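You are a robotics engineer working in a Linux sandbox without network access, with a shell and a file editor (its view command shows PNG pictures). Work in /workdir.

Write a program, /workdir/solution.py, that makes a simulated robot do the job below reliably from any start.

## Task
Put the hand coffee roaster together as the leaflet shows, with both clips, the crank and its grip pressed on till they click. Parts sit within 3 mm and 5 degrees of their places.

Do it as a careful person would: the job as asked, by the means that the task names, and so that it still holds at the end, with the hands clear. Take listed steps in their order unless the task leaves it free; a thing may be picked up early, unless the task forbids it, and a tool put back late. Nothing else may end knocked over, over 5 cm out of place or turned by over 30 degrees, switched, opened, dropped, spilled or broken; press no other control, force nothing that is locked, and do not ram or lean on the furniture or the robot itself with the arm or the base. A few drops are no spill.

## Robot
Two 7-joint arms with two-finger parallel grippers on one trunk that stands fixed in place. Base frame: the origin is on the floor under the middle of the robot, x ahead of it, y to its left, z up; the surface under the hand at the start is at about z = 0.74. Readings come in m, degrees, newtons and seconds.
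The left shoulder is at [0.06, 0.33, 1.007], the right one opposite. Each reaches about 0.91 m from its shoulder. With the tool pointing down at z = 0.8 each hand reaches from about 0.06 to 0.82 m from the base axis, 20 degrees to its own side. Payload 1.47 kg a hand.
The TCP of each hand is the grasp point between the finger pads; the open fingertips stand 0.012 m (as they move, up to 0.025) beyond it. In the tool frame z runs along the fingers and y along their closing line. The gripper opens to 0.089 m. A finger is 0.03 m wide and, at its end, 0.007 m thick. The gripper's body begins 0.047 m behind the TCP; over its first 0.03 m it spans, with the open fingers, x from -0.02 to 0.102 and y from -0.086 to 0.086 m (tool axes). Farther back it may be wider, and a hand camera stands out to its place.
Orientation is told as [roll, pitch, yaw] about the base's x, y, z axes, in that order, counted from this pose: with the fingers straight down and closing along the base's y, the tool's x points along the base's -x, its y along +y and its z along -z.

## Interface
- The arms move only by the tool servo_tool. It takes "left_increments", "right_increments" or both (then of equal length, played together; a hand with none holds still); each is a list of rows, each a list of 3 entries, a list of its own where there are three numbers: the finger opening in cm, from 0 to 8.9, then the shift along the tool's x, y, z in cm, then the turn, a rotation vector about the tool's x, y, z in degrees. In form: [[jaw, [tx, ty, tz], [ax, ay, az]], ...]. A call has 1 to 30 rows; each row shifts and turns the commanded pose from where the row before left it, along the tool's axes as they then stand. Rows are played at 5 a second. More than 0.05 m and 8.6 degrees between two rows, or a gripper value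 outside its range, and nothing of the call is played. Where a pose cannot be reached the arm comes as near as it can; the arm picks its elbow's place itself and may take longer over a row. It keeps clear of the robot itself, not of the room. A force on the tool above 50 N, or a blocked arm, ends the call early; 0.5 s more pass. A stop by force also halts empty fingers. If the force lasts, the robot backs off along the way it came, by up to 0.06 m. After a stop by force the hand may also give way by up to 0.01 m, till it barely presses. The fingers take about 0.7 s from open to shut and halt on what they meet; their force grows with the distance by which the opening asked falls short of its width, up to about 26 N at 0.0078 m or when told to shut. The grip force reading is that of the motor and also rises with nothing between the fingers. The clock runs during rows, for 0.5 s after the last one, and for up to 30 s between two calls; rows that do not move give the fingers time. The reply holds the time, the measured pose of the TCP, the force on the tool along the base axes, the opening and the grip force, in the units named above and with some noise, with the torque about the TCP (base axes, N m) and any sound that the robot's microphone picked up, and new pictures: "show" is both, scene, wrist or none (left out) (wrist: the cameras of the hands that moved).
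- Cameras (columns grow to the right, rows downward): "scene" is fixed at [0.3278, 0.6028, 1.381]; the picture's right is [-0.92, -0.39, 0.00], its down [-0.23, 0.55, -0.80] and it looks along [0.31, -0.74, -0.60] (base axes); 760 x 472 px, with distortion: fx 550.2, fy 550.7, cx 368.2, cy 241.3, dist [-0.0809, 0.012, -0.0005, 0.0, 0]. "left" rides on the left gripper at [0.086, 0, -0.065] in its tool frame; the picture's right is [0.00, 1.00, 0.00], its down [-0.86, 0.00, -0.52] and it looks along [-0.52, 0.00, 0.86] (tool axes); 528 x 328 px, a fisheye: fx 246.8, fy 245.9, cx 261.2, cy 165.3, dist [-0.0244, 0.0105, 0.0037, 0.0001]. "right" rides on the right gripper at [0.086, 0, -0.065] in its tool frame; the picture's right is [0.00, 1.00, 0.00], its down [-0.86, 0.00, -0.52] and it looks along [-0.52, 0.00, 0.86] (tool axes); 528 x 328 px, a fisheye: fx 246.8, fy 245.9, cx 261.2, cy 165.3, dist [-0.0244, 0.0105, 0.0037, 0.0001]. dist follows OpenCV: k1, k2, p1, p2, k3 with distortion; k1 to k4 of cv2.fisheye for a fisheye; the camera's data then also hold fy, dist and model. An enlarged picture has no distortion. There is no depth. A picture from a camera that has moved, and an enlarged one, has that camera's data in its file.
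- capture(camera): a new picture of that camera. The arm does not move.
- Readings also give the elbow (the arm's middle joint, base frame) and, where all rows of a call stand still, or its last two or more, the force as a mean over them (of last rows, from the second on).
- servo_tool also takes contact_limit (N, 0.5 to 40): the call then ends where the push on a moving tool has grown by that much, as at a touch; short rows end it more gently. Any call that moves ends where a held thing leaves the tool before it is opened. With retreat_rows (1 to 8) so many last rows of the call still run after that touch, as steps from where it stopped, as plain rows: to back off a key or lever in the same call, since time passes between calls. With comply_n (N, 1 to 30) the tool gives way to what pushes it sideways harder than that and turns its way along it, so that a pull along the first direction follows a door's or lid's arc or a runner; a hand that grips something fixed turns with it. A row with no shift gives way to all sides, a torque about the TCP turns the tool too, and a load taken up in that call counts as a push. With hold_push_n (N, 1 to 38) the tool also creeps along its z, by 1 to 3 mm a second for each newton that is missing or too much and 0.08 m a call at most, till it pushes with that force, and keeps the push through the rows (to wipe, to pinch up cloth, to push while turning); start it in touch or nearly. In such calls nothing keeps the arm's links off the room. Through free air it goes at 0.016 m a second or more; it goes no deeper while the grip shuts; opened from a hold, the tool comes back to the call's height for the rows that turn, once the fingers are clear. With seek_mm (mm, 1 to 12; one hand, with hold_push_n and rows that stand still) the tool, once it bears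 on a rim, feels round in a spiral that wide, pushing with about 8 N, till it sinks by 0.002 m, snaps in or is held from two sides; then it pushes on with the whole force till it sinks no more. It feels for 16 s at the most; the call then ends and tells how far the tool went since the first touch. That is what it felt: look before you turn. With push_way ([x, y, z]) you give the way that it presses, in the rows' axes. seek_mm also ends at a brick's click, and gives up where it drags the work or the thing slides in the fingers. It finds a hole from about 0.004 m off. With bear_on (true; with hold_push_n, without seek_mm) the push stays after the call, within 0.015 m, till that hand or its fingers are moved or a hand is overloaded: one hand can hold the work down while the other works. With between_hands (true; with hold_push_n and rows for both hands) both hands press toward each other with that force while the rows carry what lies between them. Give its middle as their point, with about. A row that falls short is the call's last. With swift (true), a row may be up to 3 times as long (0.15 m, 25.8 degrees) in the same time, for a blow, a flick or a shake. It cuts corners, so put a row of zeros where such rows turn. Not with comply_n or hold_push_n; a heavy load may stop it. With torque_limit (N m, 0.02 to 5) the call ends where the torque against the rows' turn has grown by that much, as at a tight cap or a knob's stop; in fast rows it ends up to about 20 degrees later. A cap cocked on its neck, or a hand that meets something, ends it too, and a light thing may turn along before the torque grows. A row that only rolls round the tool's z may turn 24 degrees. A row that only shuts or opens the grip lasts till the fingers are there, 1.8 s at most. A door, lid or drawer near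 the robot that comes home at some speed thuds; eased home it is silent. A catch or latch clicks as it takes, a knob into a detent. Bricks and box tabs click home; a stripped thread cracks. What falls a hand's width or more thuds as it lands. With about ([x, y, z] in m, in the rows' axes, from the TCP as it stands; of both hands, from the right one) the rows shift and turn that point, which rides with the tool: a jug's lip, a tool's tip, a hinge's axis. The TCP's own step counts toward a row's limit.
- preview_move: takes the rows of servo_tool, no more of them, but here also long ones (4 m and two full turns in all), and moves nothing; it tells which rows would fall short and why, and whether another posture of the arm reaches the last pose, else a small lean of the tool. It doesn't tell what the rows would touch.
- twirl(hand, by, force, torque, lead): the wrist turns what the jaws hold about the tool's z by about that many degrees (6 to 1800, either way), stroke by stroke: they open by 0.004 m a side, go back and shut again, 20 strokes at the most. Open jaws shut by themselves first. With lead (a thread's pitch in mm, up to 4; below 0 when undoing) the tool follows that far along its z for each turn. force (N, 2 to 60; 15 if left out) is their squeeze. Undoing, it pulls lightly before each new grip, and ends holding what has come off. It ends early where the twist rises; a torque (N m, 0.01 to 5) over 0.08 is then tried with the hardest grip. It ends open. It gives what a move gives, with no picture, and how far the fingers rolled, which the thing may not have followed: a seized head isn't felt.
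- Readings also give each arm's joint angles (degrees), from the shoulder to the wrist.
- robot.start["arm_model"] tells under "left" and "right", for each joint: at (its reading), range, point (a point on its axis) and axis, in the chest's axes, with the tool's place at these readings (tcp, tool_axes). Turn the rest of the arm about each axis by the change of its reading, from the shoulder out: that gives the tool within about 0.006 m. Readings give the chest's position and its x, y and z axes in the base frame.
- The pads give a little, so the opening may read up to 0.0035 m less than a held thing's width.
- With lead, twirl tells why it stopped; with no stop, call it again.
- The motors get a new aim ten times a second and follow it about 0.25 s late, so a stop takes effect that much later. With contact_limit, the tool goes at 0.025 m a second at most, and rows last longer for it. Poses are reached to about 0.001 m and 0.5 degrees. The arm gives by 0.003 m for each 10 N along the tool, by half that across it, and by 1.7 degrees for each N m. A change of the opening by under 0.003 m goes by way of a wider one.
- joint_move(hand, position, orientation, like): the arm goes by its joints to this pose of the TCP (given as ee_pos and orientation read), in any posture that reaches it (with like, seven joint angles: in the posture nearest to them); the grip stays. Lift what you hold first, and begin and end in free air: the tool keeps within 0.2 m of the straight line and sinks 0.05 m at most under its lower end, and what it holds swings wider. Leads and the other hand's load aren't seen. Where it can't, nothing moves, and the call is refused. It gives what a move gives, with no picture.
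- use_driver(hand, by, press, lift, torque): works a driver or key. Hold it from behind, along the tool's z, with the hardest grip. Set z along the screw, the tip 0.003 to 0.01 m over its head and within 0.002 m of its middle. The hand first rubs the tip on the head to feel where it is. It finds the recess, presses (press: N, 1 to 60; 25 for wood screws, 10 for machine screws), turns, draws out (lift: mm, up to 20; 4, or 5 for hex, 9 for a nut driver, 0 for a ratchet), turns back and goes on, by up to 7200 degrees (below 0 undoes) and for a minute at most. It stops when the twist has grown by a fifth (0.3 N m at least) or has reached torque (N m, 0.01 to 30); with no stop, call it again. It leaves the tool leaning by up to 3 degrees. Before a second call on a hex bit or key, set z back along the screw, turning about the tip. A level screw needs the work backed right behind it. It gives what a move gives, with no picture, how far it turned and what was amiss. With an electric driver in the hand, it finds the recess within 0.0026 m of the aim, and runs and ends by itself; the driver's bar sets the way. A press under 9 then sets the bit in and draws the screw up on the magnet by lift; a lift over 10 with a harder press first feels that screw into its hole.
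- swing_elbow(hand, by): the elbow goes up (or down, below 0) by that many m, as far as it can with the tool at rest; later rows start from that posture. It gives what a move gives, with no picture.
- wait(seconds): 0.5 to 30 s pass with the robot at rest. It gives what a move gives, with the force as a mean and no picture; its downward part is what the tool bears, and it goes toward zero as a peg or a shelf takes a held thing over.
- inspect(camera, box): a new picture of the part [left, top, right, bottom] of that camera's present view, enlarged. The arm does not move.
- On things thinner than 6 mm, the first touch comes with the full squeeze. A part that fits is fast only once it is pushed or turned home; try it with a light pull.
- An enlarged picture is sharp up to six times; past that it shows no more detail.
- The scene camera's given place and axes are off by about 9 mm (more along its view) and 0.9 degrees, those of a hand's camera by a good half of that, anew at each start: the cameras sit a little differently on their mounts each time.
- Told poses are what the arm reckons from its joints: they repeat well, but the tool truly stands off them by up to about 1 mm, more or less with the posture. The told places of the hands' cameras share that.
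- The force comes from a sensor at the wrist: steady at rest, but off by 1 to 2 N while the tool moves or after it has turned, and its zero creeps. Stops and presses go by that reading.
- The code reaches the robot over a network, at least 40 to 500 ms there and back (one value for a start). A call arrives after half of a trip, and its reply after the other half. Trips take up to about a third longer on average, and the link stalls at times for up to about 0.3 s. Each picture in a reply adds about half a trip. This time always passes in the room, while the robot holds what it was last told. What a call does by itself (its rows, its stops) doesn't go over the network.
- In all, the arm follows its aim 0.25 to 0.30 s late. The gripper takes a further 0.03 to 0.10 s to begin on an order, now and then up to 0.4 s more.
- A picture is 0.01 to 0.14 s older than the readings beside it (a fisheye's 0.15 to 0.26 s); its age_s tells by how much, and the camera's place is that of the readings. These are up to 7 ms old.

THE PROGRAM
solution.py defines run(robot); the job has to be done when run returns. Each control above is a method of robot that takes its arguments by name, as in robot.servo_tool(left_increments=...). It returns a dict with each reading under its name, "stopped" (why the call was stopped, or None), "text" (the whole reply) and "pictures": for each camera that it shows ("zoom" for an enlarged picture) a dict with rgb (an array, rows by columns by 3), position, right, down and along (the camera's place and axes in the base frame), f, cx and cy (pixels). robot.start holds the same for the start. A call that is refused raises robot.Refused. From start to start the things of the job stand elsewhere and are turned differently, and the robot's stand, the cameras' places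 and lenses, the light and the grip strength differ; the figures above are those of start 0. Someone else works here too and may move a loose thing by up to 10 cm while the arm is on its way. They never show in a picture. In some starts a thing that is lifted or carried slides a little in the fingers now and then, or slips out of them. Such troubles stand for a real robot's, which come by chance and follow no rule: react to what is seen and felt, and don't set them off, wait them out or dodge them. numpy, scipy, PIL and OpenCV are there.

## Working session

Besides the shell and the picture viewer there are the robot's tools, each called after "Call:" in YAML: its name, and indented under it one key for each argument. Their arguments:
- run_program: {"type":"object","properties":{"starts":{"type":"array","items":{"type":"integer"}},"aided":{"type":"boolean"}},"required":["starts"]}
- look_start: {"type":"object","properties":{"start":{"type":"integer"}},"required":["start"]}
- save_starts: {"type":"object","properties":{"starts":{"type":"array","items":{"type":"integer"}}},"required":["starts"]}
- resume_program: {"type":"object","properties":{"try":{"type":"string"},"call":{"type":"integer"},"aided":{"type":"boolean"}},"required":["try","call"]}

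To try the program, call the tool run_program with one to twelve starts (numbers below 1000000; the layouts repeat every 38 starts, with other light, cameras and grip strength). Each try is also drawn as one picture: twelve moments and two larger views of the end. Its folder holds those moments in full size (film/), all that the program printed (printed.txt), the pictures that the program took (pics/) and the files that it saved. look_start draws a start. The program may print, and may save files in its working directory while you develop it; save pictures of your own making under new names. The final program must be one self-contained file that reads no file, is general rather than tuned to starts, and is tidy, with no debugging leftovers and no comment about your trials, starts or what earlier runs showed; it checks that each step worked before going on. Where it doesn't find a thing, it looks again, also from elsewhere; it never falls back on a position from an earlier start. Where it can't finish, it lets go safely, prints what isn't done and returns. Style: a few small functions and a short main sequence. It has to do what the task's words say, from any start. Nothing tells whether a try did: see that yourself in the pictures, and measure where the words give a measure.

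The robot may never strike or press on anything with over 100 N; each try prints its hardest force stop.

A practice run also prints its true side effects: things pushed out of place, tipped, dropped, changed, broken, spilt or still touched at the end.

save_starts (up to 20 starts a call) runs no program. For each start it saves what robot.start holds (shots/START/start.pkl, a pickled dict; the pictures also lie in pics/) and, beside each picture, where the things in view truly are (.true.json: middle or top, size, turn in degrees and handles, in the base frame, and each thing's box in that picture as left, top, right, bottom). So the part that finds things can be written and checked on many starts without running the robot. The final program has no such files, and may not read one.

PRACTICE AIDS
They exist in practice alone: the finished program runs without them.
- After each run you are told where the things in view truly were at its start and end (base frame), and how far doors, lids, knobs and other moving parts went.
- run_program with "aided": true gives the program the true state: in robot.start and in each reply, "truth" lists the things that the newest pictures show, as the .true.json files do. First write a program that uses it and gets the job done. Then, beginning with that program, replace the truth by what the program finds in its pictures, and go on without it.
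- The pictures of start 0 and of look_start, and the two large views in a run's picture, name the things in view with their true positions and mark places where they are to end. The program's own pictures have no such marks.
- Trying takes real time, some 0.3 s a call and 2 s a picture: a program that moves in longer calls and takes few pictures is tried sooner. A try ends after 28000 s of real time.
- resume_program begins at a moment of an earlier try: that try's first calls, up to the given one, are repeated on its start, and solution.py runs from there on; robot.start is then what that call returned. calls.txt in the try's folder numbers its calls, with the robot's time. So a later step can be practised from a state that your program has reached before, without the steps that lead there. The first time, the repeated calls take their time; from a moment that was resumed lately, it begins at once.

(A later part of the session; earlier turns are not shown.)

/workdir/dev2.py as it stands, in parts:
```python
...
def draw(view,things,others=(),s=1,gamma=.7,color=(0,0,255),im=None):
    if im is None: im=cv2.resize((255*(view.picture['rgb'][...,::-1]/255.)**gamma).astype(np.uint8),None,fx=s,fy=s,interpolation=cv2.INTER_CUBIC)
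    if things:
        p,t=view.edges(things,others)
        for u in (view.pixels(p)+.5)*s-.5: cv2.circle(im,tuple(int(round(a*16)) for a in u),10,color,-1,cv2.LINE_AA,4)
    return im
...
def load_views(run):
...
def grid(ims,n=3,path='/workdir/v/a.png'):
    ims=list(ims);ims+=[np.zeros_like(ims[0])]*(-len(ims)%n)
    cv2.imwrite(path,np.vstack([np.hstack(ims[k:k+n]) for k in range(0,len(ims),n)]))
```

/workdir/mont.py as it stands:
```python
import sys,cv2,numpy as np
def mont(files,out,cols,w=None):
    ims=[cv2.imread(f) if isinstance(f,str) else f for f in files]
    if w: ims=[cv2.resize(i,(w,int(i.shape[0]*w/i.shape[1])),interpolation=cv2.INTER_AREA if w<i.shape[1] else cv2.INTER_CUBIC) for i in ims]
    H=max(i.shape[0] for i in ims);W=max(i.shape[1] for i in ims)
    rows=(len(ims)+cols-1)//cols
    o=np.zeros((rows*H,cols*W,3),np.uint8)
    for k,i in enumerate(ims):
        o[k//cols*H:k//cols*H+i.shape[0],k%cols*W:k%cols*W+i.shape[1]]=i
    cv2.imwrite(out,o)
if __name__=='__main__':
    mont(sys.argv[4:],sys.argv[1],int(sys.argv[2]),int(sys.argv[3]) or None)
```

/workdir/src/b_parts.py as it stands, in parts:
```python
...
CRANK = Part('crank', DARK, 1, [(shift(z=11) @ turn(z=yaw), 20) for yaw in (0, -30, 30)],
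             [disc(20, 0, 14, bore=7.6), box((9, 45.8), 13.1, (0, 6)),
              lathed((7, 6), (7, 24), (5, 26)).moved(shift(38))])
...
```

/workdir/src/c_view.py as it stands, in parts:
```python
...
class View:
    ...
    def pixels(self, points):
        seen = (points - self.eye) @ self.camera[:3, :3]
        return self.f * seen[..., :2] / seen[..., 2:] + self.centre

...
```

```bash
cd /workdir && cat src/z_dev.py dev2.py t18.py t19.py t20.py t21.py lg.sh mk.py
```

```text
# ================================================================ DEV ONLY
import pickle, time, sys, os, traceback, io
np.set_printoptions(precision=1, suppress=True, linewidth=200)
_LOG = open('log.txt', 'w')
_S = {'n': 0, 'v': 0, 't': 0.0, 'truth': {}, 'bench': None}


def _log(*a):
    print(f"[{_S['n']} t={_S['t']:.0f} cpu={time.process_time():.0f}]", *a, file=_LOG, flush=True)


class _Proxy:
    def __init__(self, robot):
        self._r, self.start, self.Refused = robot, robot.start, robot.Refused
        self._truth(robot.start)

    def _truth(self, reply):
        for t in reply.get('truth') or []:
            _S['truth'].setdefault(t['name'], []).append((_S['n'], t['centre'], t.get('yaw'), t.get('tilt')))

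    def __getattr__(self, name):
        def call(**kw):
            try:
                reply = getattr(self._r, name)(**kw)
            except Exception as e:
                _S['n'] += 1
                _log(name, 'EXC', repr(e))
                raise
            _S['n'] += 1
            _S['t'] = reply.get('time_s', _S['t'])
            self._truth(reply)
            side = 'left' if 'left_increments' in kw or kw.get('hand') == 'left' or kw.get('camera') == 'left' else 'right'
            opts = {k: v for k, v in kw.items() if 'increments' not in k and k not in ('like', 'position', 'orientation')}
            if name != 'inspect':
                rows = kw.get(f'{side}_increments') or []
                g = lambda k: np.array(reply.get(f'{side}_{k}'))
                extra = [l for l in reply['text'].split('\n') if l and not l.startswith(('left_', 'right_', 'time_s', 'chest', 'truth'))]
                extra = [l.replace('the commanded pose', '#').split('#')[0] for l in extra if 'joints allow' not in l]
                _S.setdefault('calls', []).append((_S['n'], name, side, rows, opts, reply['stopped'], g('ee_pos'), g('orientation')))
                _log(name[:5], side[0], len(rows), opts or '', 'p', 1000 * g('ee_pos'), g('orientation'), 'F', g('ft_force'),
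                     'gap %.1f' % (1000 * g('finger_gap')), g('finger_force'), 'q', g('joint angles').round(), 'STOP' if reply['stopped'] else '', ' | '.join(extra)[:400])
            return reply
        return call


def _overlay(view, things, others, motion):
    im = (255 * (view.picture['rgb'][..., ::-1] / 255.) ** 0.7).astype(np.uint8).copy()
    for ts, colour in ((things, (255, 120, 0)), ([t.moved(motion) for t in things], (0, 0, 255))):
        p, _ = view.edges(ts, [o for o in others if o not in things])
        for u in view.pixels(p)[::2]:
            cv2.circle(im, tuple(int(round(a * 16)) for a in u), 9, colour, -1, cv2.LINE_AA, 4)
    return im


_register = register


def register(views, things, others, spread, freedom, pivot=None):
    motion, support = _register(views, things, others, spread, freedom, pivot)
    who = sys._getframe(1).f_code.co_name
    if who not in ('find', '<genexpr>', '<listcomp>'):
        _S['v'] += 1
        piv = shift(*things[0].middle)
        _log('  REG', _S['v'], who, things[0].shape.name, len(things), 'moved', offset(inv(piv) @ motion @ piv), 'at', apply(motion, things[0].middle), 'sup %.2f' % support)
        cv2.imwrite(f"reg{_S['v']:03d}.jpg", _overlay(views[0], things, others, motion))
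    return motion, support


_look = Hand.look
_VIEWS = open('views.pkl', 'wb')


def _look2(self, point, radius):
    view = _look(self, point, radius)
    pic = dict(view.picture)
    pic['rgb'] = cv2.imencode('.png', pic['rgb'])[1]
    b = _S['bench']
    pickle.dump(dict(n=_S['n'], who=sys._getframe(1).f_code.co_name, side=self.side, pic=pic, gap=self.gap, correction=self.correction, grasp=self.grasp,
                     held=b.things.index(self.held) if self.held in b.things else None,
                     things=[(t.shape.name, t.pose.copy(), b.things.index(t.holder) if t.holder else None) for t in b.things]), _VIEWS)
    _VIEWS.flush()
    return view


Hand.look = _look2
_bench_init = Bench.__init__


def _bench_init2(self, robot):
    _bench_init(self, robot)
    _S['bench'] = self


Bench.__init__ = _bench_init2
_PARTS = {p.name: p for p in (*KIT, STAND, SHIELD, DRUM)}


def _snapshot(tag):
    b = _S['bench']
    state = dict(things=[(t.shape.name, t.pose, b.things.index(t.holder) if t.holder else None) for t in b.things], ground=b.ground.astype(np.float16),
                 corr=[h.correction for h in b.hands], opening=[h.opening for h in b.hands], n=_S['n'], tag=tag)
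    pickle.dump(state, open(f"state{_S['n']:04d}.pkl", 'wb'))
    _log('=====', tag)


def _restore(robot, path):
    state, b = pickle.load(open(path, 'rb')), Bench(robot)
    b.things = [Thing(_PARTS[n], p) for n, p, _ in state['things']]
    for t, (_, _, h) in zip(b.things, state['things']):
        t.holder = None if h is None else b.things[h]
    b.base, b.ground = b.things[0], state['ground'].astype(np.float32)
    for h, c, o in zip(b.hands, state['corr'], state['opening']):
        h.correction, h.opening = c, o
    _S['n'] = state['n']
    return b, state['tag']


def _traced(f, before=None, after=None):
    def g(*a, **k):
        if before:
            before(*a, **k)
        try:
            out = f(*a, **k)
        except Trouble as e:
            _log('  TROUBLE in', f.__name__, e)
            raise
        if after:
            after(out, *a, **k)
        return out
    return g


fit_part = _traced(fit_part)
_do_step = _traced(do_step, lambda b, s, *a: _snapshot(([i for i, x in enumerate(LEAFLET) if x is s][0], s.part.name)))


def do_step(bench, step):
    try:
        _do_step(bench, step)
    except Trouble as t:
        print('SKIP', step.part.name, t)
        if step.part in (STAND, BEARING, DRUM, CRANK, PAN, CUP):
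            raise
        free_hands(bench)
        thing = min((t for t in bench.things if t.shape is step.part and t.holder is not bench.base), key=lambda t: t.middle[0])
        thing.holder, thing.pose = bench.base, bench.base.pose @ step.seat


take_stock = _traced(take_stock, None, lambda o, b: [_log('  stock', t.shape.name, t.middle, round(heading(t.pose))) for t in b.things])
set_up_base = _traced(set_up_base, None, lambda o, b: _log('  corr', [offset(h.correction).round(2).tolist() for h in b.hands], 'base', b.base.pose[:3, 3], heading(b.base.pose)))
pick_up = _traced(pick_up, lambda b, t, c, *a: _log('  plan', t.shape.name, c.hand.side, 'w', c.width, 'grasp', offset(inv(t.pose) @ c.pick @ DOWN), 'posture', np.array(c.hand.posture(c.pick)), np.array(c.hand.posture(c.place))))
_run = run


def run(robot):
    robot = _Proxy(robot)
    try:
        if _RESUME:
            bench, (k, _) = _restore(robot, _RESUME)
            for step in LEAFLET[k:_UNTIL]:
                do_step(bench, step)
        else:
            _run(robot)
    except Exception:
        print(traceback.format_exc()[-900:])
    finally:
        pickle.dump(_S['truth'], open('truth.pkl', 'wb'))
        pickle.dump(_S.get('calls'), open('calls.pkl', 'wb'))
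        _log('END')
import pickle,glob,time,json,os
for f in sorted(glob.glob('/workdir/src/[a-h]_*.py')): exec(compile(open(f).read(),f,'exec'))
from mont import mont
np.set_printoptions(precision=2,suppress=True,linewidth=170)
def draw(view,things,others=(),s=1,gamma=.7,color=(0,0,255),im=None):
    if im is None: im=cv2.resize((255*(view.picture['rgb'][...,::-1]/255.)**gamma).astype(np.uint8),None,fx=s,fy=s,interpolation=cv2.INTER_CUBIC)
    if things:
        p,t=view.edges(things,others)
        for u in (view.pixels(p)+.5)*s-.5: cv2.circle(im,tuple(int(round(a*16)) for a in u),10,color,-1,cv2.LINE_AA,4)
    return im
NAMES={'base':BASE,'pan':PAN,'cup':CUP,'wick':WICK,'flame':RING,'lid':LID,'stand':STAND,'shield':SHIELD,'bearing':BEARING,'steel drum':DRUM,'keeper clip':CLIP,'roaster crank':CRANK}
def as_thing(t):
    k=[k for k in NAMES if k in t['name']]
    if not k or 'mill' in t['name']: return None
    p=NAMES[k[0]];c=1000*np.array(t['centre']);return Thing(p,shift(c[0],c[1],740+{STAND:6,SHIELD:6,DRUM:33}.get(p,0))@turn(z=t['yaw']+90*(p is DRUM))@shift(-p.middle[0]))
def truth(s):
    out={}
    for f in glob.glob(f'/workdir/shots/{s}/pics/*.true.json'):
        for t in json.load(open(f))['things']:
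            if as_thing(t): out[(t['name'],tuple(t['centre']))]=as_thing(t)
    return list(out.values())
def tiles(j,s):
    g,C=pickle.load(open('/workdir/fing2.pkl','rb'));L=pickle.load(open(f'/workdir/runs/007_start{s}/log.pkl','rb'))
    return [View(l['pic'],1000*l['gap'],nudge(C[2*j+(l['side']=='right')])) for l in L if l['name']=='tile']
PARTS={p.name:p for p in (*KIT,STAND,SHIELD,DRUM)}
def load_views(run):
    out=[];f=open(f'/workdir/runs/{run}/views.pkl','rb')
    while True:
        try: d=pickle.load(f)
        except EOFError: return out
        pic=dict(d['pic']);pic['rgb']=cv2.imdecode(pic['rgb'],1)
        v=View(pic,d['gap'],d['correction']);v.n,v.who,v.side,v.gap,v.grasp=d['n'],d['who'],d['side'],d['gap'],d['grasp']
        v.things=[Thing(PARTS[n],p) for n,p,_ in d['things']]
        for t,(_,_,h) in zip(v.things,d['things']): t.holder=None if h is None else v.things[h]
        v.held=None if d['held'] is None else v.things[d['held']]
        out.append(v)
def load_state(run,k=0):
    return pickle.load(open(sorted(glob.glob(f'/workdir/runs/{run}/state*.pkl'))[k],'rb'))
def grid(ims,n=3,path='/workdir/v/a.png'):
    ims=list(ims);ims+=[np.zeros_like(ims[0])]*(-len(ims)%n)
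    cv2.imwrite(path,np.vstack([np.hstack(ims[k:k+n]) for k in range(0,len(ims),n)]))
from dev2 import *
import sys,re
for r in sorted(glob.glob(f'runs/{sys.argv[1]}*')):
    s=int(r.split('start')[1]);T=truth(s);out=[]
    for l in open(r+'/log.txt'):
        m=re.search(r'stock (.*) \[(.*)\] (-?\d+)',l)
        if m and m[1] not in('rack','cradle','grip'):
            p=np.array(m[2].split(),float);c=[t for t in T if t.shape.name==m[1]]
            if not c: continue
            t=min(c,key=lambda t:norm(t.middle-p));e=norm((t.middle-p)[:2]);per=360/len(t.shape.symmetries);a=(int(m[3])-heading(t.pose)+per/2)%per-per/2
            if e>4 or (abs(a)>4 and not t.shape.round): out.append(f'{m[1]} {p[:2]} e{e:.0f} a{a:.0f}')
    print(s,out)
from dev2 import *
import sys,re
def survey_views(r):
    V=[v for v in load_views(r) if v.who=='overlook'][:8];return V
def known(r,s):
    T=truth(s)
    for l in open(f'runs/{r}/log.txt'):
        m=re.search(r'stock (rack|cradle|grip) \[(.*)\] (-?\d+)',l)
        if m:
            p=np.array(m[2].split(),float);P=PARTS[m[1]];T.append(Thing(P,shift(p[0],p[1],740)@turn(z=int(m[3]))@shift(-P.middle[0],-P.middle[1])))
    return T
if __name__=='__main__':
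  ims=[]
  for r,names in (('009_start0',['bearing block']),('009_start1',['clip']),('009_start11',['clip']),('009_start12',['bearing block']),('009_start13',['clip']),('009_start2',['wick']),('009_start6',['clip'])):
    s=int(r.split('start')[1]);V=survey_views(r);T=known(r,s)
    for nm in names:
        P=PARTS[nm];true=[t for t in T if t.shape is P];oth=[t for t in T if t.shape is not P]
        allowed=(distances(oth)>6)&(XS<910)&(abs(YS)<420);tw=0 if P.round else 150/P.radius;out=[]
        for k,g in enumerate(list(sightings(V,[Thing(P,np.eye(4))],len(P.symmetries),allowed,10))+[t.pose for t in true]):
            m,su=register(V,[Thing(P,g)],oth,(3,3,0,0,0,tw),(2,2,1,0,0,tw/2));t=Thing(P,m@g);ok=min(norm(t.middle-u.middle) for u in true)<8
            out.append(('|' if k==10 else '')+('*' if ok else '')+'%.2f'%su)
            if k>=10:
                for v in [v for v in V if v.shows(v.pixels(t.middle),30)][:3]:
                    c=(v.pixels(t.middle)*2).astype(int);im=draw(v,[t],oth,s=2);ims.append(im[c[1]-60:c[1]+60,c[0]-60:c[0]+60])
        print(s,nm,*out)
  grid(ims,12)
from t19 import *
def noise(views,things):
    mid=things[0].middle;R=norm((things[0].corners-mid)[:,:2],axis=1).max()
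    pts=np.array(circles((2*R+10,0),(2*R+22,0)))+(mid[0],mid[1],TABLE);out=[]
    for v in views:
        u=v.pixels(pts);k=v.shows(u)&~things[0].hides(pts,v.eye)
        if k.sum()>20 and v.shows(v.pixels(things[0].corners)).any():
            v.contrast(u[:1],u[:1],1.0);p=sample(v.blurred[1.0],u[k]);out.append(saturate(np.sqrt(p[:,0]+p[:,2])))
    return np.concatenate(out).mean() if out else 1
def colour(views,t,oth):
    out=[]
    for v in views:
        p,_=v.edges([t],oth)
        if len(p)>30:
            u=v.pixels(p);u=u.mean(0)+(u-u.mean(0))*.85;out.append(sample(v.tone,u))
    x=np.concatenate(out) if out else np.zeros((1,3));return np.median(np.c_[x[:,0]-x[:,2],x[:,0]-x[:,1],x[:,1]],0)
rows=[]
for r in sys.argv[2:]:
    s=int(r.split('start')[1]);V=survey_views(r);T=known(r,s)
    try:
        C=load_state(r)['corr']
        for v in V: v.correct(C[v.side=='right'])
    except IndexError: pass
    big=[t for t in T if t.shape.radius>50]
    for P in (CUP,WICK,RING,LID,GRIP,CRANK,BEARING,CLIP):
        true=[t for t in T if t.shape is P]
        allowed=(distances(big)>6)&(XS<930)&(abs(YS)<450);tw=0 if P.round else 150/P.radius
        for k,g in enumerate(list(sightings(V,[Thing(P,np.eye(4))],len(P.symmetries),allowed,10))):
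            m,su=register(V,[Thing(P,g)],big,(3,3,0,0,0,tw),(2,2,1,0,0,tw/2));t=Thing(P,m@g);ok=min(norm(t.middle-u.middle) for u in true)<9
            what=[u.shape.name for u in T if norm(u.middle-t.middle)<22]
            rows.append(dict(r=r,part=P.name,k=k,ok=ok,su=su,noise=noise(V,[t]),col=colour(V,t,big),pose=t.pose,n=sum(len(v.edges([t],big)[0])>30 for v in V),what=what[:1],need=len(true)))
pickle.dump(rows,open(sys.argv[1],'wb'))
import pickle,numpy as np,itertools
np.set_printoptions(precision=2,suppress=True)
R=pickle.load(open('o1.pkl','rb'))+pickle.load(open('o2.pkl','rb'))
for nm,f in (('su',lambda d:d['su']),('su-n',lambda d:d['su']-d['noise']),('su-.6n-.01k',lambda d:d['su']-.6*d['noise']-.01*d['k'])):
    M=[]
    for key,g in itertools.groupby(R,lambda d:(d['r'],d['part'])):
        g=list(g);t=sorted([d for d in g if d['ok']],key=f,reverse=True)[:g[0]['need']];b=max([d for d in g if not d['ok']],key=f)
        M.append((f(t[-1])-f(b) if len(t)==g[0]['need'] else -1,key,t[-1] if t else None,b))
    M.sort(key=lambda m:m[0]);print(nm,np.array([m[0] for m in M[:14]]))
for m,key,t,b in M[:12]: print('%.2f'%m,key[0][-2:],key[1],*[f"k{d['k']} su{d['su']:.2f} n{d['noise']:.2f} v{d['n']} {d['col']} {d['pose'][:2,3].round()} {d['what'] if not d['ok'] else ''}" for d in (t,b) if d])
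#!/bin/bash
# lg.sh run from to : compact log
awk -v a=$2 -v b=$3 '{n=substr($1,2)+0} n>=a && n<=b' /workdir/runs/$1/log.txt | sed -e 's/ cpu=[0-9]*//' -e "s/'push_way.*]}/}/" -e 's/the force on the tool changed by as much as was asked/touch/' -e 's/  */ /g' -e 's/\[ /[/g' -e "s/'contact_limit'/cl/" | (if [ -z "$Q" ]; then sed "s@ q \[[^]]*\]@@"; else cat; fi) | cut -c1-${W:-190}
import sys,cv2,numpy as np
# mk.py n run:k run:k ... -> v/a.png of reg overlays
n=int(sys.argv[1]);ims=[]
for a in sys.argv[2:]:
    r,ks=a.split(':')
    for k in ks.split(','):
        im=cv2.imread(f'/workdir/runs/{r}/reg{int(k):03d}.jpg');cv2.putText(im,f'{r[-2:]}:{k}',(5,20),0,.6,(0,255,255),2);ims.append(im)
ims+=[np.zeros_like(ims[0])]*(-len(ims)%n)
cv2.imwrite('/workdir/v/a.png',np.vstack([np.hstack(ims[k:k+n]) for k in range(0,len(ims),n)]))
```

View /workdir/start0/pics/000_scene.png

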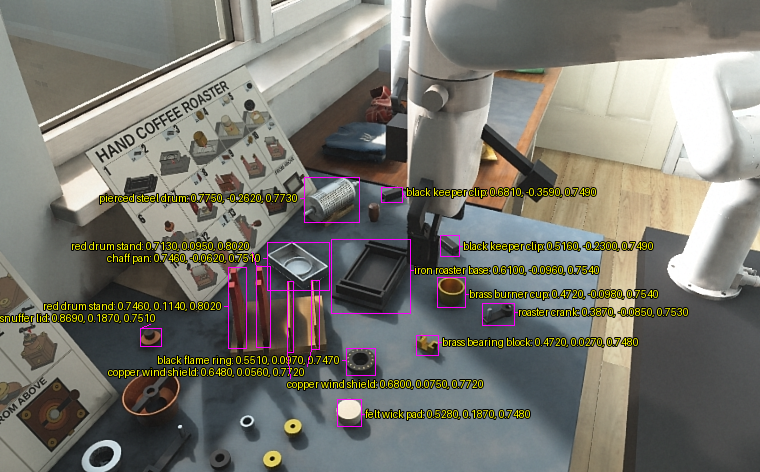

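```bash
cd /workdir && grep -h "REG.*check_grasp" runs/009_start*/log.txt | sed -e 's/.*check_grasp //' -e 's/ at .*sup/ sup/' -e 's/  */ /g' | python3 -c "
import sys,re,numpy as np
for l in sys.stdin:
    m=re.match(r'(.*) 1 moved \[(.*)\] sup (.*)',l);x=np.array(m[2].split(),float)
    if (np.linalg.norm(x[:3])>2.0 or np.linalg.norm(x[3:])>2.5) and m[1] not in ('clip',): print(m[1],x,m[3])
"; grep -c "REG.*check_grasp" runs/009_start*/log.txt | tr '\n' ' '; grep -h "left the tool" runs/00[89]_start*/log.txt | cut -c1-200; for s in 0 1 2 5 6 8 9 11 12 13; do echo -n "$s: "; grep "=====" runs/009_start$s/log.txt | sed -e 's/\[\([0-9]*\) t=\([0-9]*\).*(\([0-9]*\),.*/\3@\1,\2s/' | tr '\n' ' '; echo; done
```

```text
flame ring [-2.3  0.4 -2.4  0.3  2.   0. ] 0.58
snuffer lid [ 0.6  2.4 -2.5  1.9 -0.3  0. ] 0.64
wind shield [-0.1 -0.9 -1.8  0.1  0.1  0. ] 0.75
crank [ 0.6  2.6  0.   1.4 -0.5  0.1] 0.67
snuffer lid [-1.   0.  -2.2 -0.1  1.9 -0. ] 0.66
wind shield [ 0.  -0.6 -2.  -0.2 -0.  -0. ] 0.78
wind shield [ 0.1  1.7 -2.   1.5 -0.  -0. ] 0.78
bearing block [-0.1  0.  -0.7 -0.1  3.1 -0.1] 0.68
bearing block [ 0.6 -0.1 -0.1 -0.1  3.9 -0.1] 0.51
crank [-0.4  2.8 -3.5 -0.1  0.6 -0. ] 0.41
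snuffer lid [-1.2 -1.5 -3.6  3.2 -2.7  0. ] 0.60
stand [-3.   0.6  2.1  0.3  1.1  0. ] 0.79
wick [-1.  -1.4 -2.2 -1.3  1.1 -0. ] 0.63
snuffer lid [-1.   0.2 -2.3  0.3  1.9 -0. ] 0.75
wind shield [-0.3 -2.4 -0.6 -1.2  0.1 -0.1] 0.63
wind shield [-0.2 -0.8 -3.2  4.2 -0.8 -0.3] 0.72
wind shield [-0.2 -1.  -1.6  2.7 -0.5 -0.2] 0.77
chaff pan [ 0.   1.6 -2.2 -0.6  0.  -0. ] 0.57
wick [-1.8 -0.5 -2.2 -0.5  2.  -0. ] 0.63
flame ring [-0.9  0.1 -1.  -0.  -2.6 -0. ] 0.56
snuffer lid [-1.5 -2.5 -3.3  1.8 -1.1  0. ] 0.55
wind shield [-0.1 -3.8 -4.8 -6.1  0.1 -0.2] 0.76
wind shield [-0.1  1.1 -2.7 -5.4  0.1 -0.2] 0.77
bearing block [-2.1  0.1 -1.6 -0.  -0.2  0.1] 0.69
wick [-0.6  1.6 -1.3  0.1  0.   0. ] 0.67
snuffer lid [-1.2  1.8 -2.3 -1.8 -1.3  0. ] 0.65
wind shield [-0.6 -3.3 -1.9 -2.4  0.4  0.2] 0.72
wind shield [-0.3 -1.7 -0.9 -4.6  0.9  0. ] 0.70
wind shield [-0.7 -4.3  0.8 -3.5  0.5  0.1] 0.71
drum [-0.  -0.  -2.2  0.1 -0.   0. ] 0.71
crank [ 0.4  2.3 -0.  -3.8  0.6 -2.3] 0.41
burner cup [-1.6 -0.3 -1.3 -0.1  0.3 -0. ] 0.77
wick [-1.   2.2 -1.9  1.8  0.8  0. ] 0.67
snuffer lid [-1.3 -3.6 -3.9  0.1 -0.  -0. ] 0.60
wind shield [ 0.4 -2.7 -1.1 -3.5 -0.5  0.1] 0.81
bearing block [ 1.5  0.2 -1.6  0.3 -1.7  0. ] 0.68
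grip [ 0.4 -1.9  3.7  2.4  0.4  0.1] 0.47
runs/009_start0/log.txt:3 runs/009_start1/log.txt:16 runs/009_start11/log.txt:17 runs/009_start12/log.txt:7 runs/009_start13/log.txt:0 runs/009_start2/log.txt:0 runs/009_start5/log.txt:16 runs/009_start6/log.txt:17 runs/009_start8/log.txt:16 runs/009_start9/log.txt:17 [109 t=224 cpu=35] servo r 8  p [462.4  52.7 836.2] [ -0.2   0.  118.3] F [-1.7 -2.  -0.7] gap 0.0 21.1 q [ 28.  26.  17. 106. -10.  49. 112.] STOP right joints allow a turn about the tool's z of: [70
[251 t=545 cpu=56] servo r 15  p [ 564.1 -240.7  824. ] [  0.3   0.  129.1] F [-0.4 -0.3 -0.8] gap 0.0 23.2 q [ 10.  19.  -0. 118.  -0.  44.  61.] STOP stopped in row 3 (right hand): the held thing le
[331 t=719 cpu=60] servo r 30  p [ 513.6 -154.2  914.8] [-10.8 -46.1  56.6] F [1.4 5.9 2.9] gap 0.0 19.3 q [ 108.  -26. -102.  133. -129.   -8. -104.] STOP heard: thud | stopped in row 10 (right hand)
0: 0@56,129s 
1: 0@56,130s 1@70,154s 2@85,181s 3@100,205s 4@115,231s 5@130,255s 6@144,281s 7@159,312s 8@173,334s 9@188,365s 10@204,395s 11@219,426s 12@233,453s 13@249,495s 14@258,515s 
2: 
5: 0@57,139s 1@72,168s 2@87,196s 3@102,224s 4@116,246s 5@130,268s 6@144,294s 7@158,320s 8@208,429s 9@248,512s 10@263,540s 11@279,572s 12@293,600s 13@309,632s 14@324,660s 
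6: 0@62,151s 1@77,180s 2@91,203s 3@106,232s 4@120,257s 5@134,282s 6@148,310s 7@163,351s 8@211,465s 9@226,492s 10@242,528s 11@275,602s 12@289,629s 13@314,689s 14@318,708s 
8: 0@56,136s 1@71,168s 2@85,192s 3@100,222s 4@115,250s 5@130,278s 6@145,308s 7@159,333s 8@207,446s 9@230,497s 10@245,528s 11@259,552s 12@275,589s 13@292,630s 14@308,662s 
9: 0@45,120s 1@60,149s 2@75,182s 3@89,206s 4@103,229s 5@119,261s 6@134,293s 7@148,316s 8@162,339s 9@202,425s 10@216,450s 11@231,479s 12@247,517s 13@264,560s 14@282,599s 15@306,650s 
11: 0@45,125s 1@69,179s 2@83,203s 3@98,232s 4@113,261s 5@127,282s 6@141,308s 7@155,333s 8@193,415s 9@241,529s 10@255,555s 11@271,591s 12@309,684s 13@325,728s 14@334,752s 15@359,814s 
12: 0@56,129s 1@71,173s 2@87,215s 3@104,253s 4@119,283s 5@134,311s 
13: 
```

```bash
cd /workdir && grep -n "=====" runs/009_start9/log.txt | tail -5; ./lg.sh 009_start9 395 500 | tail -62
```

```text
273:[231 t=479 cpu=49] ===== (11, 'drum')
292:[247 t=517 cpu=53] ===== (12, 'clip')
312:[264 t=560 cpu=55] ===== (13, 'clip')
333:[282 t=599 cpu=56] ===== (14, 'crank')
360:[306 t=650 cpu=57] ===== (15, 'grip')
```

```bash
cd /workdir && W=200 ./lg.sh 009_start9 247 340 | cut -c1-175
```

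```text
[247 t=517] REG 59 fit_part drum 1 moved [-0.5 0.9 0. -0.2 -0. 0.2] at [538.3 30.5 847. ] sup 0.75
[247 t=517] ===== (12, 'clip')
[247 t=517] plan clip left w 43.8 grasp [-0. 8. 34.8 0. -0. 90. ] posture [439. 36.7 42.8] [457.9 53. -54.6]
[248 t=523] servo r 18 p [339.8 -390. 1000.2] [0.2 0.2 -130. ] F [-1.2 0.4 -1.9] gap 60.5 0.0 
[249 t=528] servo l 18 p [384.1 -70.2 829.3] [0.2 -0.1 171.7] F [0.5 0.4 -0.4] gap 51.1 0.1 
[250 t=528] REG 60 confirm clip 1 moved [0.9 -0.3 0. 0. 0. -0.4] at [393. -71.3 749. ] sup 0.61
[251 t=529] servo l 2 p [385.4 -70.2 797.4] [-0.1 0.3 171.7] F [0.2 -0.1 0.3] gap 51.1 0.1 
[252 t=531] servo l 6 {cl: 5} p [384.9 -69.8 774.6] [-0.4 -0.1 171.2] F [-0.1 0. -0.3] gap 51.1 0.0 
[253 t=532] servo l 2 p [384.5 -69.8 774.5] [0.3 0. 171.3] F [0.1 0.5 -0.7] gap 51.1 0.0 
[254 t=534] servo l 2 p [384.7 -70. 774.7] [0.3 0.1 171.3] F [-0.1 0.6 -0.4] gap 44.1 28.2 
[255 t=536] servo l 4 p [384.5 -69.9 830. ] [0.3 0.1 171.3] F [-0.5 0.2 -1. ] gap 44.1 27.6 
[256 t=540] servo l 18 p [525.8 108.2 921.3] [0.2 0. 99.9] F [-1. 0.5 -2. ] gap 44.1 27.9 
[257 t=540] REG 61 check_grasp clip 1 moved [-0.5 2.8 -2.1 4.2 0.7 0.1] at [527.4 102.6 894.4] sup 0.69
[257 t=540] REG 62 measure_seat stand 1 moved [0.4 -0.5 -0. 0. 0. -0. ] at [527. 99.5 806. ] sup 0.68
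[258 t=542] servo l 4 p [525.5 106.7 901.9] [-0.2 4.3 99.8] F [-0.4 0.3 -1.8] gap 44.1 27.1 
[259 t=544] servo l 8 {cl: 4} p [526.3 106.8 896.7] [0.5 4.2 99.4] F [-0.3 0.4 0.2] gap 44.1 28.0 STOP stopped in row 6 (left hand): touch; 
[260 t=554] servo l 10 {'hold_push_n': 10, 'seek_mm': 3, } p [525.2 103.2 889.1] [0.1 4.5 99.4] F [-0.7 1. 1.7] gap 44.1 28.0 STOP the left tool went since the first touch: [-
[261 t=556] servo l 10 {cl: 30} p [527.1 102.3 886.7] [-0.2 5.1 99.3] F [-7.2 3.2 19.3] gap 44.1 28.0 
[262 t=559] servo l 2 p [526.5 103.2 887.4] [-0.1 5.1 99.3] F [0. -0.1 -0.1] gap 48.0 0.0 
[263 t=560] servo l 5 p [525.6 102.4 930.6] [0.2 4.7 99.4] F [0.1 0.2 -0.1] gap 48.0 0.1 
[264 t=560] REG 63 fit_part clip 1 moved [0.9 -1.7 0.2 0.2 0.2 0. ] at [527.4 98.3 862.7] sup 0.57
[264 t=560] ===== (13, 'clip')
[264 t=560] plan clip right w 43.8 grasp [-0. -8. 34.8 -0. -0. -90. ] posture [513.3 44.7 -125.8] [514.1 57.6 68.3]
[265 t=565] servo l 14 p [339.6 389.9 999.9] [-0.1 0.1 133.5] F [0.1 -0.3 0.6] gap 48.0 0.0 
[266 t=572] servo r 30 p [611.6 -123.2 829.6] [0.1 -0.1 74.7] F [0.6 -0.2 0.1] gap 51.1 0.2 
[267 t=572] servo r 1 p [611.5 -123.2 829.8] [0.1 -0.1 74.8] F [0.4 -0.2 0.4] gap 51.1 0.0 
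[268 t=572] REG 64 confirm clip 1 moved [0.2 -0.1 -0. 0. 0. 0.7] at [609.4 -130.2 749. ] sup 0.61
[269 t=574] servo r 2 p [611.8 -121.4 797.5] [-0.3 0.1 75.4] F [0.3 0.5 0.2] gap 51.1 0.1 
[270 t=576] servo r 6 {cl: 5} p [611. -123.5 774.4] [0.2 -0.1 75.4] F [0.1 0.3 0.4] gap 51.1 0.1 
[271 t=577] servo r 2 p [611.9 -122.4 775. ] [0.1 -0.1 75.4] F [0.1 0.1 0.1] gap 51.1 0.0 
[272 t=578] servo r 2 p [611.9 -122.5 774.8] [0.1 -0.1 75.8] F [-0.3 0.2 0.4] gap 44.1 28.0 
[273 t=580] servo r 4 p [611.9 -122.9 829.8] [0.1 -0.1 75.8] F [-0.2 0.3 -0.2] gap 44.1 27.9 
[274 t=587] servo r 30 p [549.5 -28.7 922.3] [0.2 -0.2 -80.3] F [0. 0.1 -0.1] gap 44.1 27.8 
[275 t=588] servo r 2 p [549.4 -29. 921.8] [0.1 -0.3 -80.4] F [-0.3 0.3 -0.6] gap 44.1 27.7 
[276 t=588] REG 65 check_grasp clip 1 moved [0.6 -3.3 -3.1 -1.2 -0.2 -0. ] at [548.8 -23.9 892.7] sup 0.54
[276 t=588] REG 66 measure_seat stand 1 moved [-1.5 1.8 0. 0. 0. -0. ] at [546.2 -20.4 806. ] sup 0.67
[277 t=590] servo r 4 p [546.8 -25.9 904.1] [-0.2 1.4 -79.9] F [0.2 0.1 0. ] gap 44.1 27.1 
[278 t=592] servo r 9 {cl: 4} p [547.2 -25. 896.6] [0.1 1. -80.4] F [-0.4 -0.1 0.2] gap 44.1 27.6 STOP stopped in row 7 (right hand): touch; 
[279 t=595] servo r 14 {cl: 30} p [548.2 -21.8 891.4] [0.7 1.4 -80.2] F [-4.8 -1. 19.3] gap 44.1 27.9 
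[280 t=597] servo r 2 p [548.6 -22.1 891. ] [0.6 1.4 -80.1] F [0.2 0.3 0.1] gap 48.0 0.0 
[281 t=599] servo r 5 p [547.4 -25. 931.6] [0.3 1.1 -80.2] F [0.1 0.4 -0.1] gap 48.0 0.1 
[282 t=599] REG 67 fit_part clip 1 moved [-0.6 3.6 0. -0. 0.1 -0.2] at [547.2 -18.5 862.5] sup 0.19
[282 t=599] ===== (14, 'crank')
[282 t=599] plan crank right w 20 grasp [-4.1 2.4 35.3 -39. 10.4 145.5] posture [259.1 24.2 -130.5] [541.8 86. -77.2]
[283 t=607] servo r 30 p [369.2 -153.6 830.9] [-0.1 29.8 160.9] F [-1.8 0.8 -2.1] gap 28.1 0.0 
[284 t=607] REG 68 confirm crank 1 moved [1. 0.4 -0. 0. 0. -0.3] at [392. -151.8 753. ] sup 0.68
[285 t=609] servo r 2 p [369.3 -153.5 797.3] [0. 29.7 159.9] F [-1.8 1. -2.2] gap 28.1 0.0 
[286 t=611] servo r 6 {cl: 5} p [370.2 -152.9 775.2] [0.3 30.2 160.5] F [-0.4 -0.6 -0.4] gap 28.1 0.0 
[287 t=612] servo r 2 p [370.4 -154.2 775.6] [-0.1 30. 160.4] F [-0.1 -0.6 -0.3] gap 28.1 0.0 
[288 t=613] servo r 2 p [370.3 -153.9 775.5] [-0.1 30. 160.4] F [-0.2 -0.4 -0.4] gap 18.3 28.1 
[289 t=615] servo r 4 p [369.7 -153.4 829.9] [-0.1 30. 160.4] F [-0.9 -0.2 -0.5] gap 18.3 27.8 
[290 t=621] servo r 29 p [576.3 -170.6 851.8] [49.1 -48.6 59.1] F [3.9 -1. 2.1] gap 18.3 27.8 
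[291 t=628] servo l 30 p [533.4 58.5 913.6] [-0.1 0.1 -80.3] F [-0.3 0.3 -0.5] gap 64.0 0.0 
[292 t=629] servo l 1 p [533.4 58.6 913.7] [0. 0.1 -80.4] F [-0.4 0.3 -0.6] gap 64.0 0.0 
[293 t=630] servo l 2 p [534.2 58.5 879.7] [0. 0.1 -79.9] F [-0.5 0.2 -0.8] gap 64.0 0.0 
[294 t=632] servo l 6 {cl: 5} p [533.7 59.1 857.6] [0. 0.1 -79.9] F [0.2 0.1 0.2] gap 64.0 0.1 
[295 t=633] servo l 2 p [533.7 57.4 859. ] [0. 0.1 -80.4] F [0.3 0.1 0.3] gap 64.0 0.1 
[296 t=635] servo l 2 p [533.8 57.9 859.2] [0.1 -0.3 -80.4] F [0.1 0.3 2.7] gap 55.0 28.2 
[297 t=637] servo r 4 p [564.9 -110.5 851.2] [49.1 -48.6 58.9] F [3.9 -1. 2.3] gap 18.3 27.9 
[298 t=637] REG 69 check_grasp crank 1 moved [0.4 -0.4 0.8 -1.1 -0.2 0.7] at [559.4 -89.1 830.6] sup 0.26
[298 t=637] REG 70 measure_seat drum 1 moved [-0.9 0.9 -0. 0. 0. -0. ] at [537.9 30.5 847. ] sup 0.82
[299 t=638] servo r 4 p [560.8 -89.7 849.7] [49.9 -49.7 57.3] F [3.7 -1.1 2.2] gap 18.3 28.0 
[300 t=641] servo r 10 {cl: 4} p [557.3 -70.1 849.8] [50.7 -49.1 57.2] F [1. -1.5 0.4] gap 18.3 27.7 heard: snap
[301 t=644] servo r 9 {cl: 30} p [557.1 -66.2 849.9] [50.6 -49. 57. ] F [1.7 -11.1 3.2] gap 18.3 28.4 
[302 t=645] servo r 2 p [554.6 -58.4 848.6] [50.3 -49.4 57.2] F [2.7 -1.3 -1.2] gap 24.2 0.6 
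[303 t=647] servo r 5 p [564.3 -112.2 848.9] [50.6 -49.5 57.1] F [0.3 0.3 -0.1] gap 23.8 0.0 
[304 t=648] servo l 2 p [533.4 57.9 858.4] [0.1 -0.2 -80.4] F [0. 0. 0.3] gap 60.1 0.0 
[305 t=650] servo l 5 p [533.2 58.2 913.5] [0.1 -0.2 -80.4] F [0.2 0.1 0.2] gap 60.1 0.1 
[306 t=650] REG 71 fit_part crank 1 moved [-1.4 2.7 0.2 0. -0.1 -0. ] at [551.5 -48.6 829.3] sup 0.33
[306 t=650] ===== (15, 'grip')
[306 t=650] plan grip right w 22.2 grasp [0.5 -1.7 40.2 9.2 -7. 104.7] posture [475.6 42.6 -75.3] [506.9 86.1 148.3]
[307 t=656] servo l 15 p [340.4 390. 1000.1] [0. 0.1 -48. ] F [-0.3 0.4 -1.3] gap 60.1 0.1 
[308 t=659] servo r 14 p [590.8 -194.2 835.1] [0.4 -10. 105.1] F [-2.4 0.3 -1.6] gap 29.6 0.1 
[309 t=659] REG 72 confirm grip 1 moved [0.9 -1.4 -0. 0. 0. 0. ] at [591.2 -194.1 758.5] sup 0.19
[309 t=659] TROUBLE in pick_up the grip is not where it was
[309 t=659] TROUBLE in fit_part the grip is not where it was
[310 t=662] servo r 7 p [602. -213.5 905.3] [0.1 0.1 120.1] F [-2.9 0.8 -2. ] gap 29.6 0.0 
[312 t=667] servo r 21 p [602.7 -171.6 905.3] [0.3 0.2 -120.2] F [-3.2 0.7 -1.9] gap 29.6 0.1 
[314 t=672] servo r 19 p [561.2 -222. 904.8] [0.2 -0.1 -20.3] F [0.5 -0.4 2.8] gap 29.6 0.1 
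[315 t=672] plan grip right w 22.2 grasp [0.5 1.7 40.2 -9.2 -7. -104.7] posture [497.5 49.9 50. ] [506.9 86.1 148.3]
[316 t=679] servo r 18 p [590.3 -191.2 835.6] [-0.3 -10. -104.7] F [-2.7 1. -1.1] gap 29.6 0.0 
[317 t=679] REG 73 confirm grip 1 moved [-0.2 -0.2 -0.2 0. 0. 0. ] at [590.8 -192.5 758.3] sup 0.41
[318 t=680] servo r 2 p [591.9 -190.2 802.3] [0.1 -10.2 -104.8] F [-2.5 1.3 -1. ] gap 29.6 0.0 
[319 t=682] servo r 6 {cl: 5} p [590.8 -191.3 779. ] [0.1 -10.2 -105.3] F [0.1 0. 0.1] gap 29.6 0.0 
[320 t=683] servo r 2 p [590.9 -190.6 780.6] [-0.1 -9.5 -104.7] F [-0.1 0. -0.1] gap 29.6 0.1 
[321 t=684] servo r 2 p [590.9 -190.7 780.5] [-0.1 -9.5 -104.7] F [0.2 0. 0. ] gap 21.8 27.6 
[322 t=686] servo r 4 p [591. -191.2 835.2] [-0.3 -9.9 -104.7] F [0.1 0.1 -0.2] gap 21.8 28.0 
[323 t=691] servo r 23 p [576.9 -187.7 811.5] [3. 80. -77.2] F [3.9 -3.7 0.3] gap 21.8 27.9 
[324 t=695] servo l 15 p [534.3 58.5 912.9] [0. 0.1 -80.2] F [0.2 -0.2 0.2] gap 64.0 0.1 
[325 t=696] servo l 2 p [534.2 58.7 880.9] [0.1 0.1 -80.2] F [0.2 0.3 0.4] gap 64.0 0.1 
[326 t=698] servo l 6 {cl: 5} p [533.7 58.2 857.1] [-0.3 -0.3 -80.2] F [-0.1 -0.2 0.4] gap 64.0 0.1 
[327 t=699] servo l 2 p [532.9 58.8 858.5] [0.1 0. -80.2] F [-0.1 -0.5 0.2] gap 64.0 0.1 
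[328 t=701] servo l 2 p [533.3 59.3 858.5] [0.1 0. -80.3] F [0. -0.5 0. ] gap 55.0 27.1 
[329 t=702] servo r 4 p [566.8 -128.4 811. ] [-1. 80. -81.1] F [3.6 -4. 1. ] gap 21.8 27.8 
[330 t=702] REG 74 check_grasp grip 1 moved [0.4 -1.9 3.7 2.4 0.4 0.1] at [563.3 -108.2 813. ] sup 0.47
[330 t=702] REG 75 measure_seat crank 1 moved [-1.1 2.4 0.1 0. 0. 0. ] at [551.7 -49. 829.2] sup 0.40
[331 t=704] servo r 4 p [561.1 -104.5 808.1] [-0.3 77.8 -80.5] F [3.3 -4.1 0.9] gap 21.8 27.5 
[332 t=706] servo r 13 {cl: 4} p [560.1 -99.6 807.3] [-0.2 77.8 -80.6] F [0.5 0. 0.1] gap 21.8 27.5 STOP stopped in row 6 (right hand): touch; 
[333 t=716] servo r 10 {'hold_push_n': 10, 'seek_mm': 3, } p [558.7 -91.6 811.4] [-1.5 77.3 -81.2] F [-1.4 0.8 0.4] gap 21.5 28.1 STOP the right tool went since the first touc
[334 t=720] servo r 18 {cl: 30} p [556.9 -76.8 812. ] [-0.8 77.1 -80.9] F [-3.2 -11.7 5.7] gap 21.5 28.3 
[335 t=721] servo r 2 p [554.7 -67.9 811.2] [-0.8 77.1 -80.8] F [0.3 0.1 0. ] gap 26.1 0.1 
[336 t=723] servo r 5 p [564.6 -123. 810.2] [-0.8 77.1 -80.8] F [0.3 0.3 -0.1] gap 26.1 0.2 
[337 t=724] servo l 2 p [534.7 64.4 859.3] [0.4 -0.2 -79.4] F [0. 0. 0.3] gap 60.1 0.0 
[338 t=726] servo l 5 p [534.7 64.4 914.3] [0.4 -0.2 -79.4] F [0.2 -0.5 0.5] gap 60.1 0.1 
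[339 t=726] REG 76 fit_part grip 1 moved [-4.7 -1. -0.3 0.4 -0.1 0. ] at [550.2 -64. 808.7] sup 0.38
[339 t=726] END
```

```bash
cd /workdir && export OMP_NUM_THREADS=1 && for r in runs/009_start*; do grep -A8 "plan crank" $r/log.txt | grep -E "plan crank|gap [12][0-9]\.[0-9] 2" | awk '/plan/{print; p=1; next} p{print "   ", $0; p=0}' | sed -e 's/posture.*//' -e 's/servo.*gap/gap/' -e 's/ q .*//' ; done; cat > t23.py <<'E'
from dev2 import *
ims=[]
for r in ('009_start9','009_start8','009_start11','009_start6','009_start5','009_start1'):
    for v in load_views(r):
        if v.who=='pick_up':
            c=[t for t in v.things if t.shape is CRANK][0]
            u=v.pixels(c.middle)
            if norm(u-264)<90 and norm(c.middle-v.eye)<230 and len(ims)<6:
                ims.append(draw(v,[],gamma=.5));break
grid(ims,3)
E
python3 t23.py
```

```text
[258 t=515 cpu=61]   plan crank right w 20 grasp [  -7.6    0.    32.5   61.6   -0.  -169.1] 
    [265 t=535 cpu=61] gap 20.0 27.7
[290 t=593 cpu=66]   plan crank right w 20 grasp [  -7.6   -0.    32.5   61.6   -0.  -169.1] 
    [297 t=611 cpu=67] gap 20.0 28.2
[322 t=669 cpu=72]   plan crank right w 20 grasp [  -7.6    0.    32.5   61.6   -0.  -169.1] 
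    [329 t=687 cpu=72] gap 20.0 27.8
[334 t=752 cpu=67]   plan crank right w 20 grasp [  4.5  -0.   31.5  -0.  -10.    0. ] 
    [341 t=773 cpu=67] gap 20.0 28.1
[324 t=660 cpu=63]   plan crank right w 20 grasp [ -6.9   4.   32.4  -0.   -0.  -30. ] 
    [331 t=677 cpu=63] gap 19.2 21.1
[337 t=687 cpu=64]   plan crank right w 20 grasp [-16.7   9.6  26.5 -88.2  23.6 125.9] 
    [344 t=702 cpu=64] gap 18.8 20.5
[360 t=739 cpu=69]   plan crank right w 20 grasp [-15.    8.7  25.8 -88.2  23.6 125.9] 
    [367 t=761 cpu=70] gap 18.4 21.3
[384 t=800 cpu=74]   plan crank right w 20 grasp [-15.    8.7  25.8 -88.2  23.6 125.9] 
[318 t=708 cpu=76]   plan crank right w 20 grasp [   0.    -0.    30.4    0.    -0.  -180. ] 
    [326 t=728 cpu=76] gap 20.1 27.4
[333 t=744 cpu=77]   plan crank right w 20 grasp [   4.2    0.    33.5   15.7   -0.  -179.3] 
    [339 t=753 cpu=77] gap 20.1 27.8
[363 t=810 cpu=81]   plan crank right w 20 grasp [   4.2    0.    33.5   15.7   -0.  -179.3] 
    [370 t=828 cpu=81] gap 20.1 27.6
[395 t=889 cpu=86]   plan crank right w 20 grasp [   4.5    0.    31.5   15.7   -0.  -179.3] 
    [402 t=907 cpu=87] gap 20.1 28.0
[308 t=662 cpu=59]   plan crank right w 20 grasp [  -6.6   -3.8   32.5   51.7   13.9 -142.1] 
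    [315 t=678 cpu=59] gap 18.3 25.0
[282 t=599 cpu=57]   plan crank right w 20 grasp [ -4.1   2.4  35.3 -39.   10.4 145.5] 
    [288 t=613 cpu=57] gap 18.3 28.1
```

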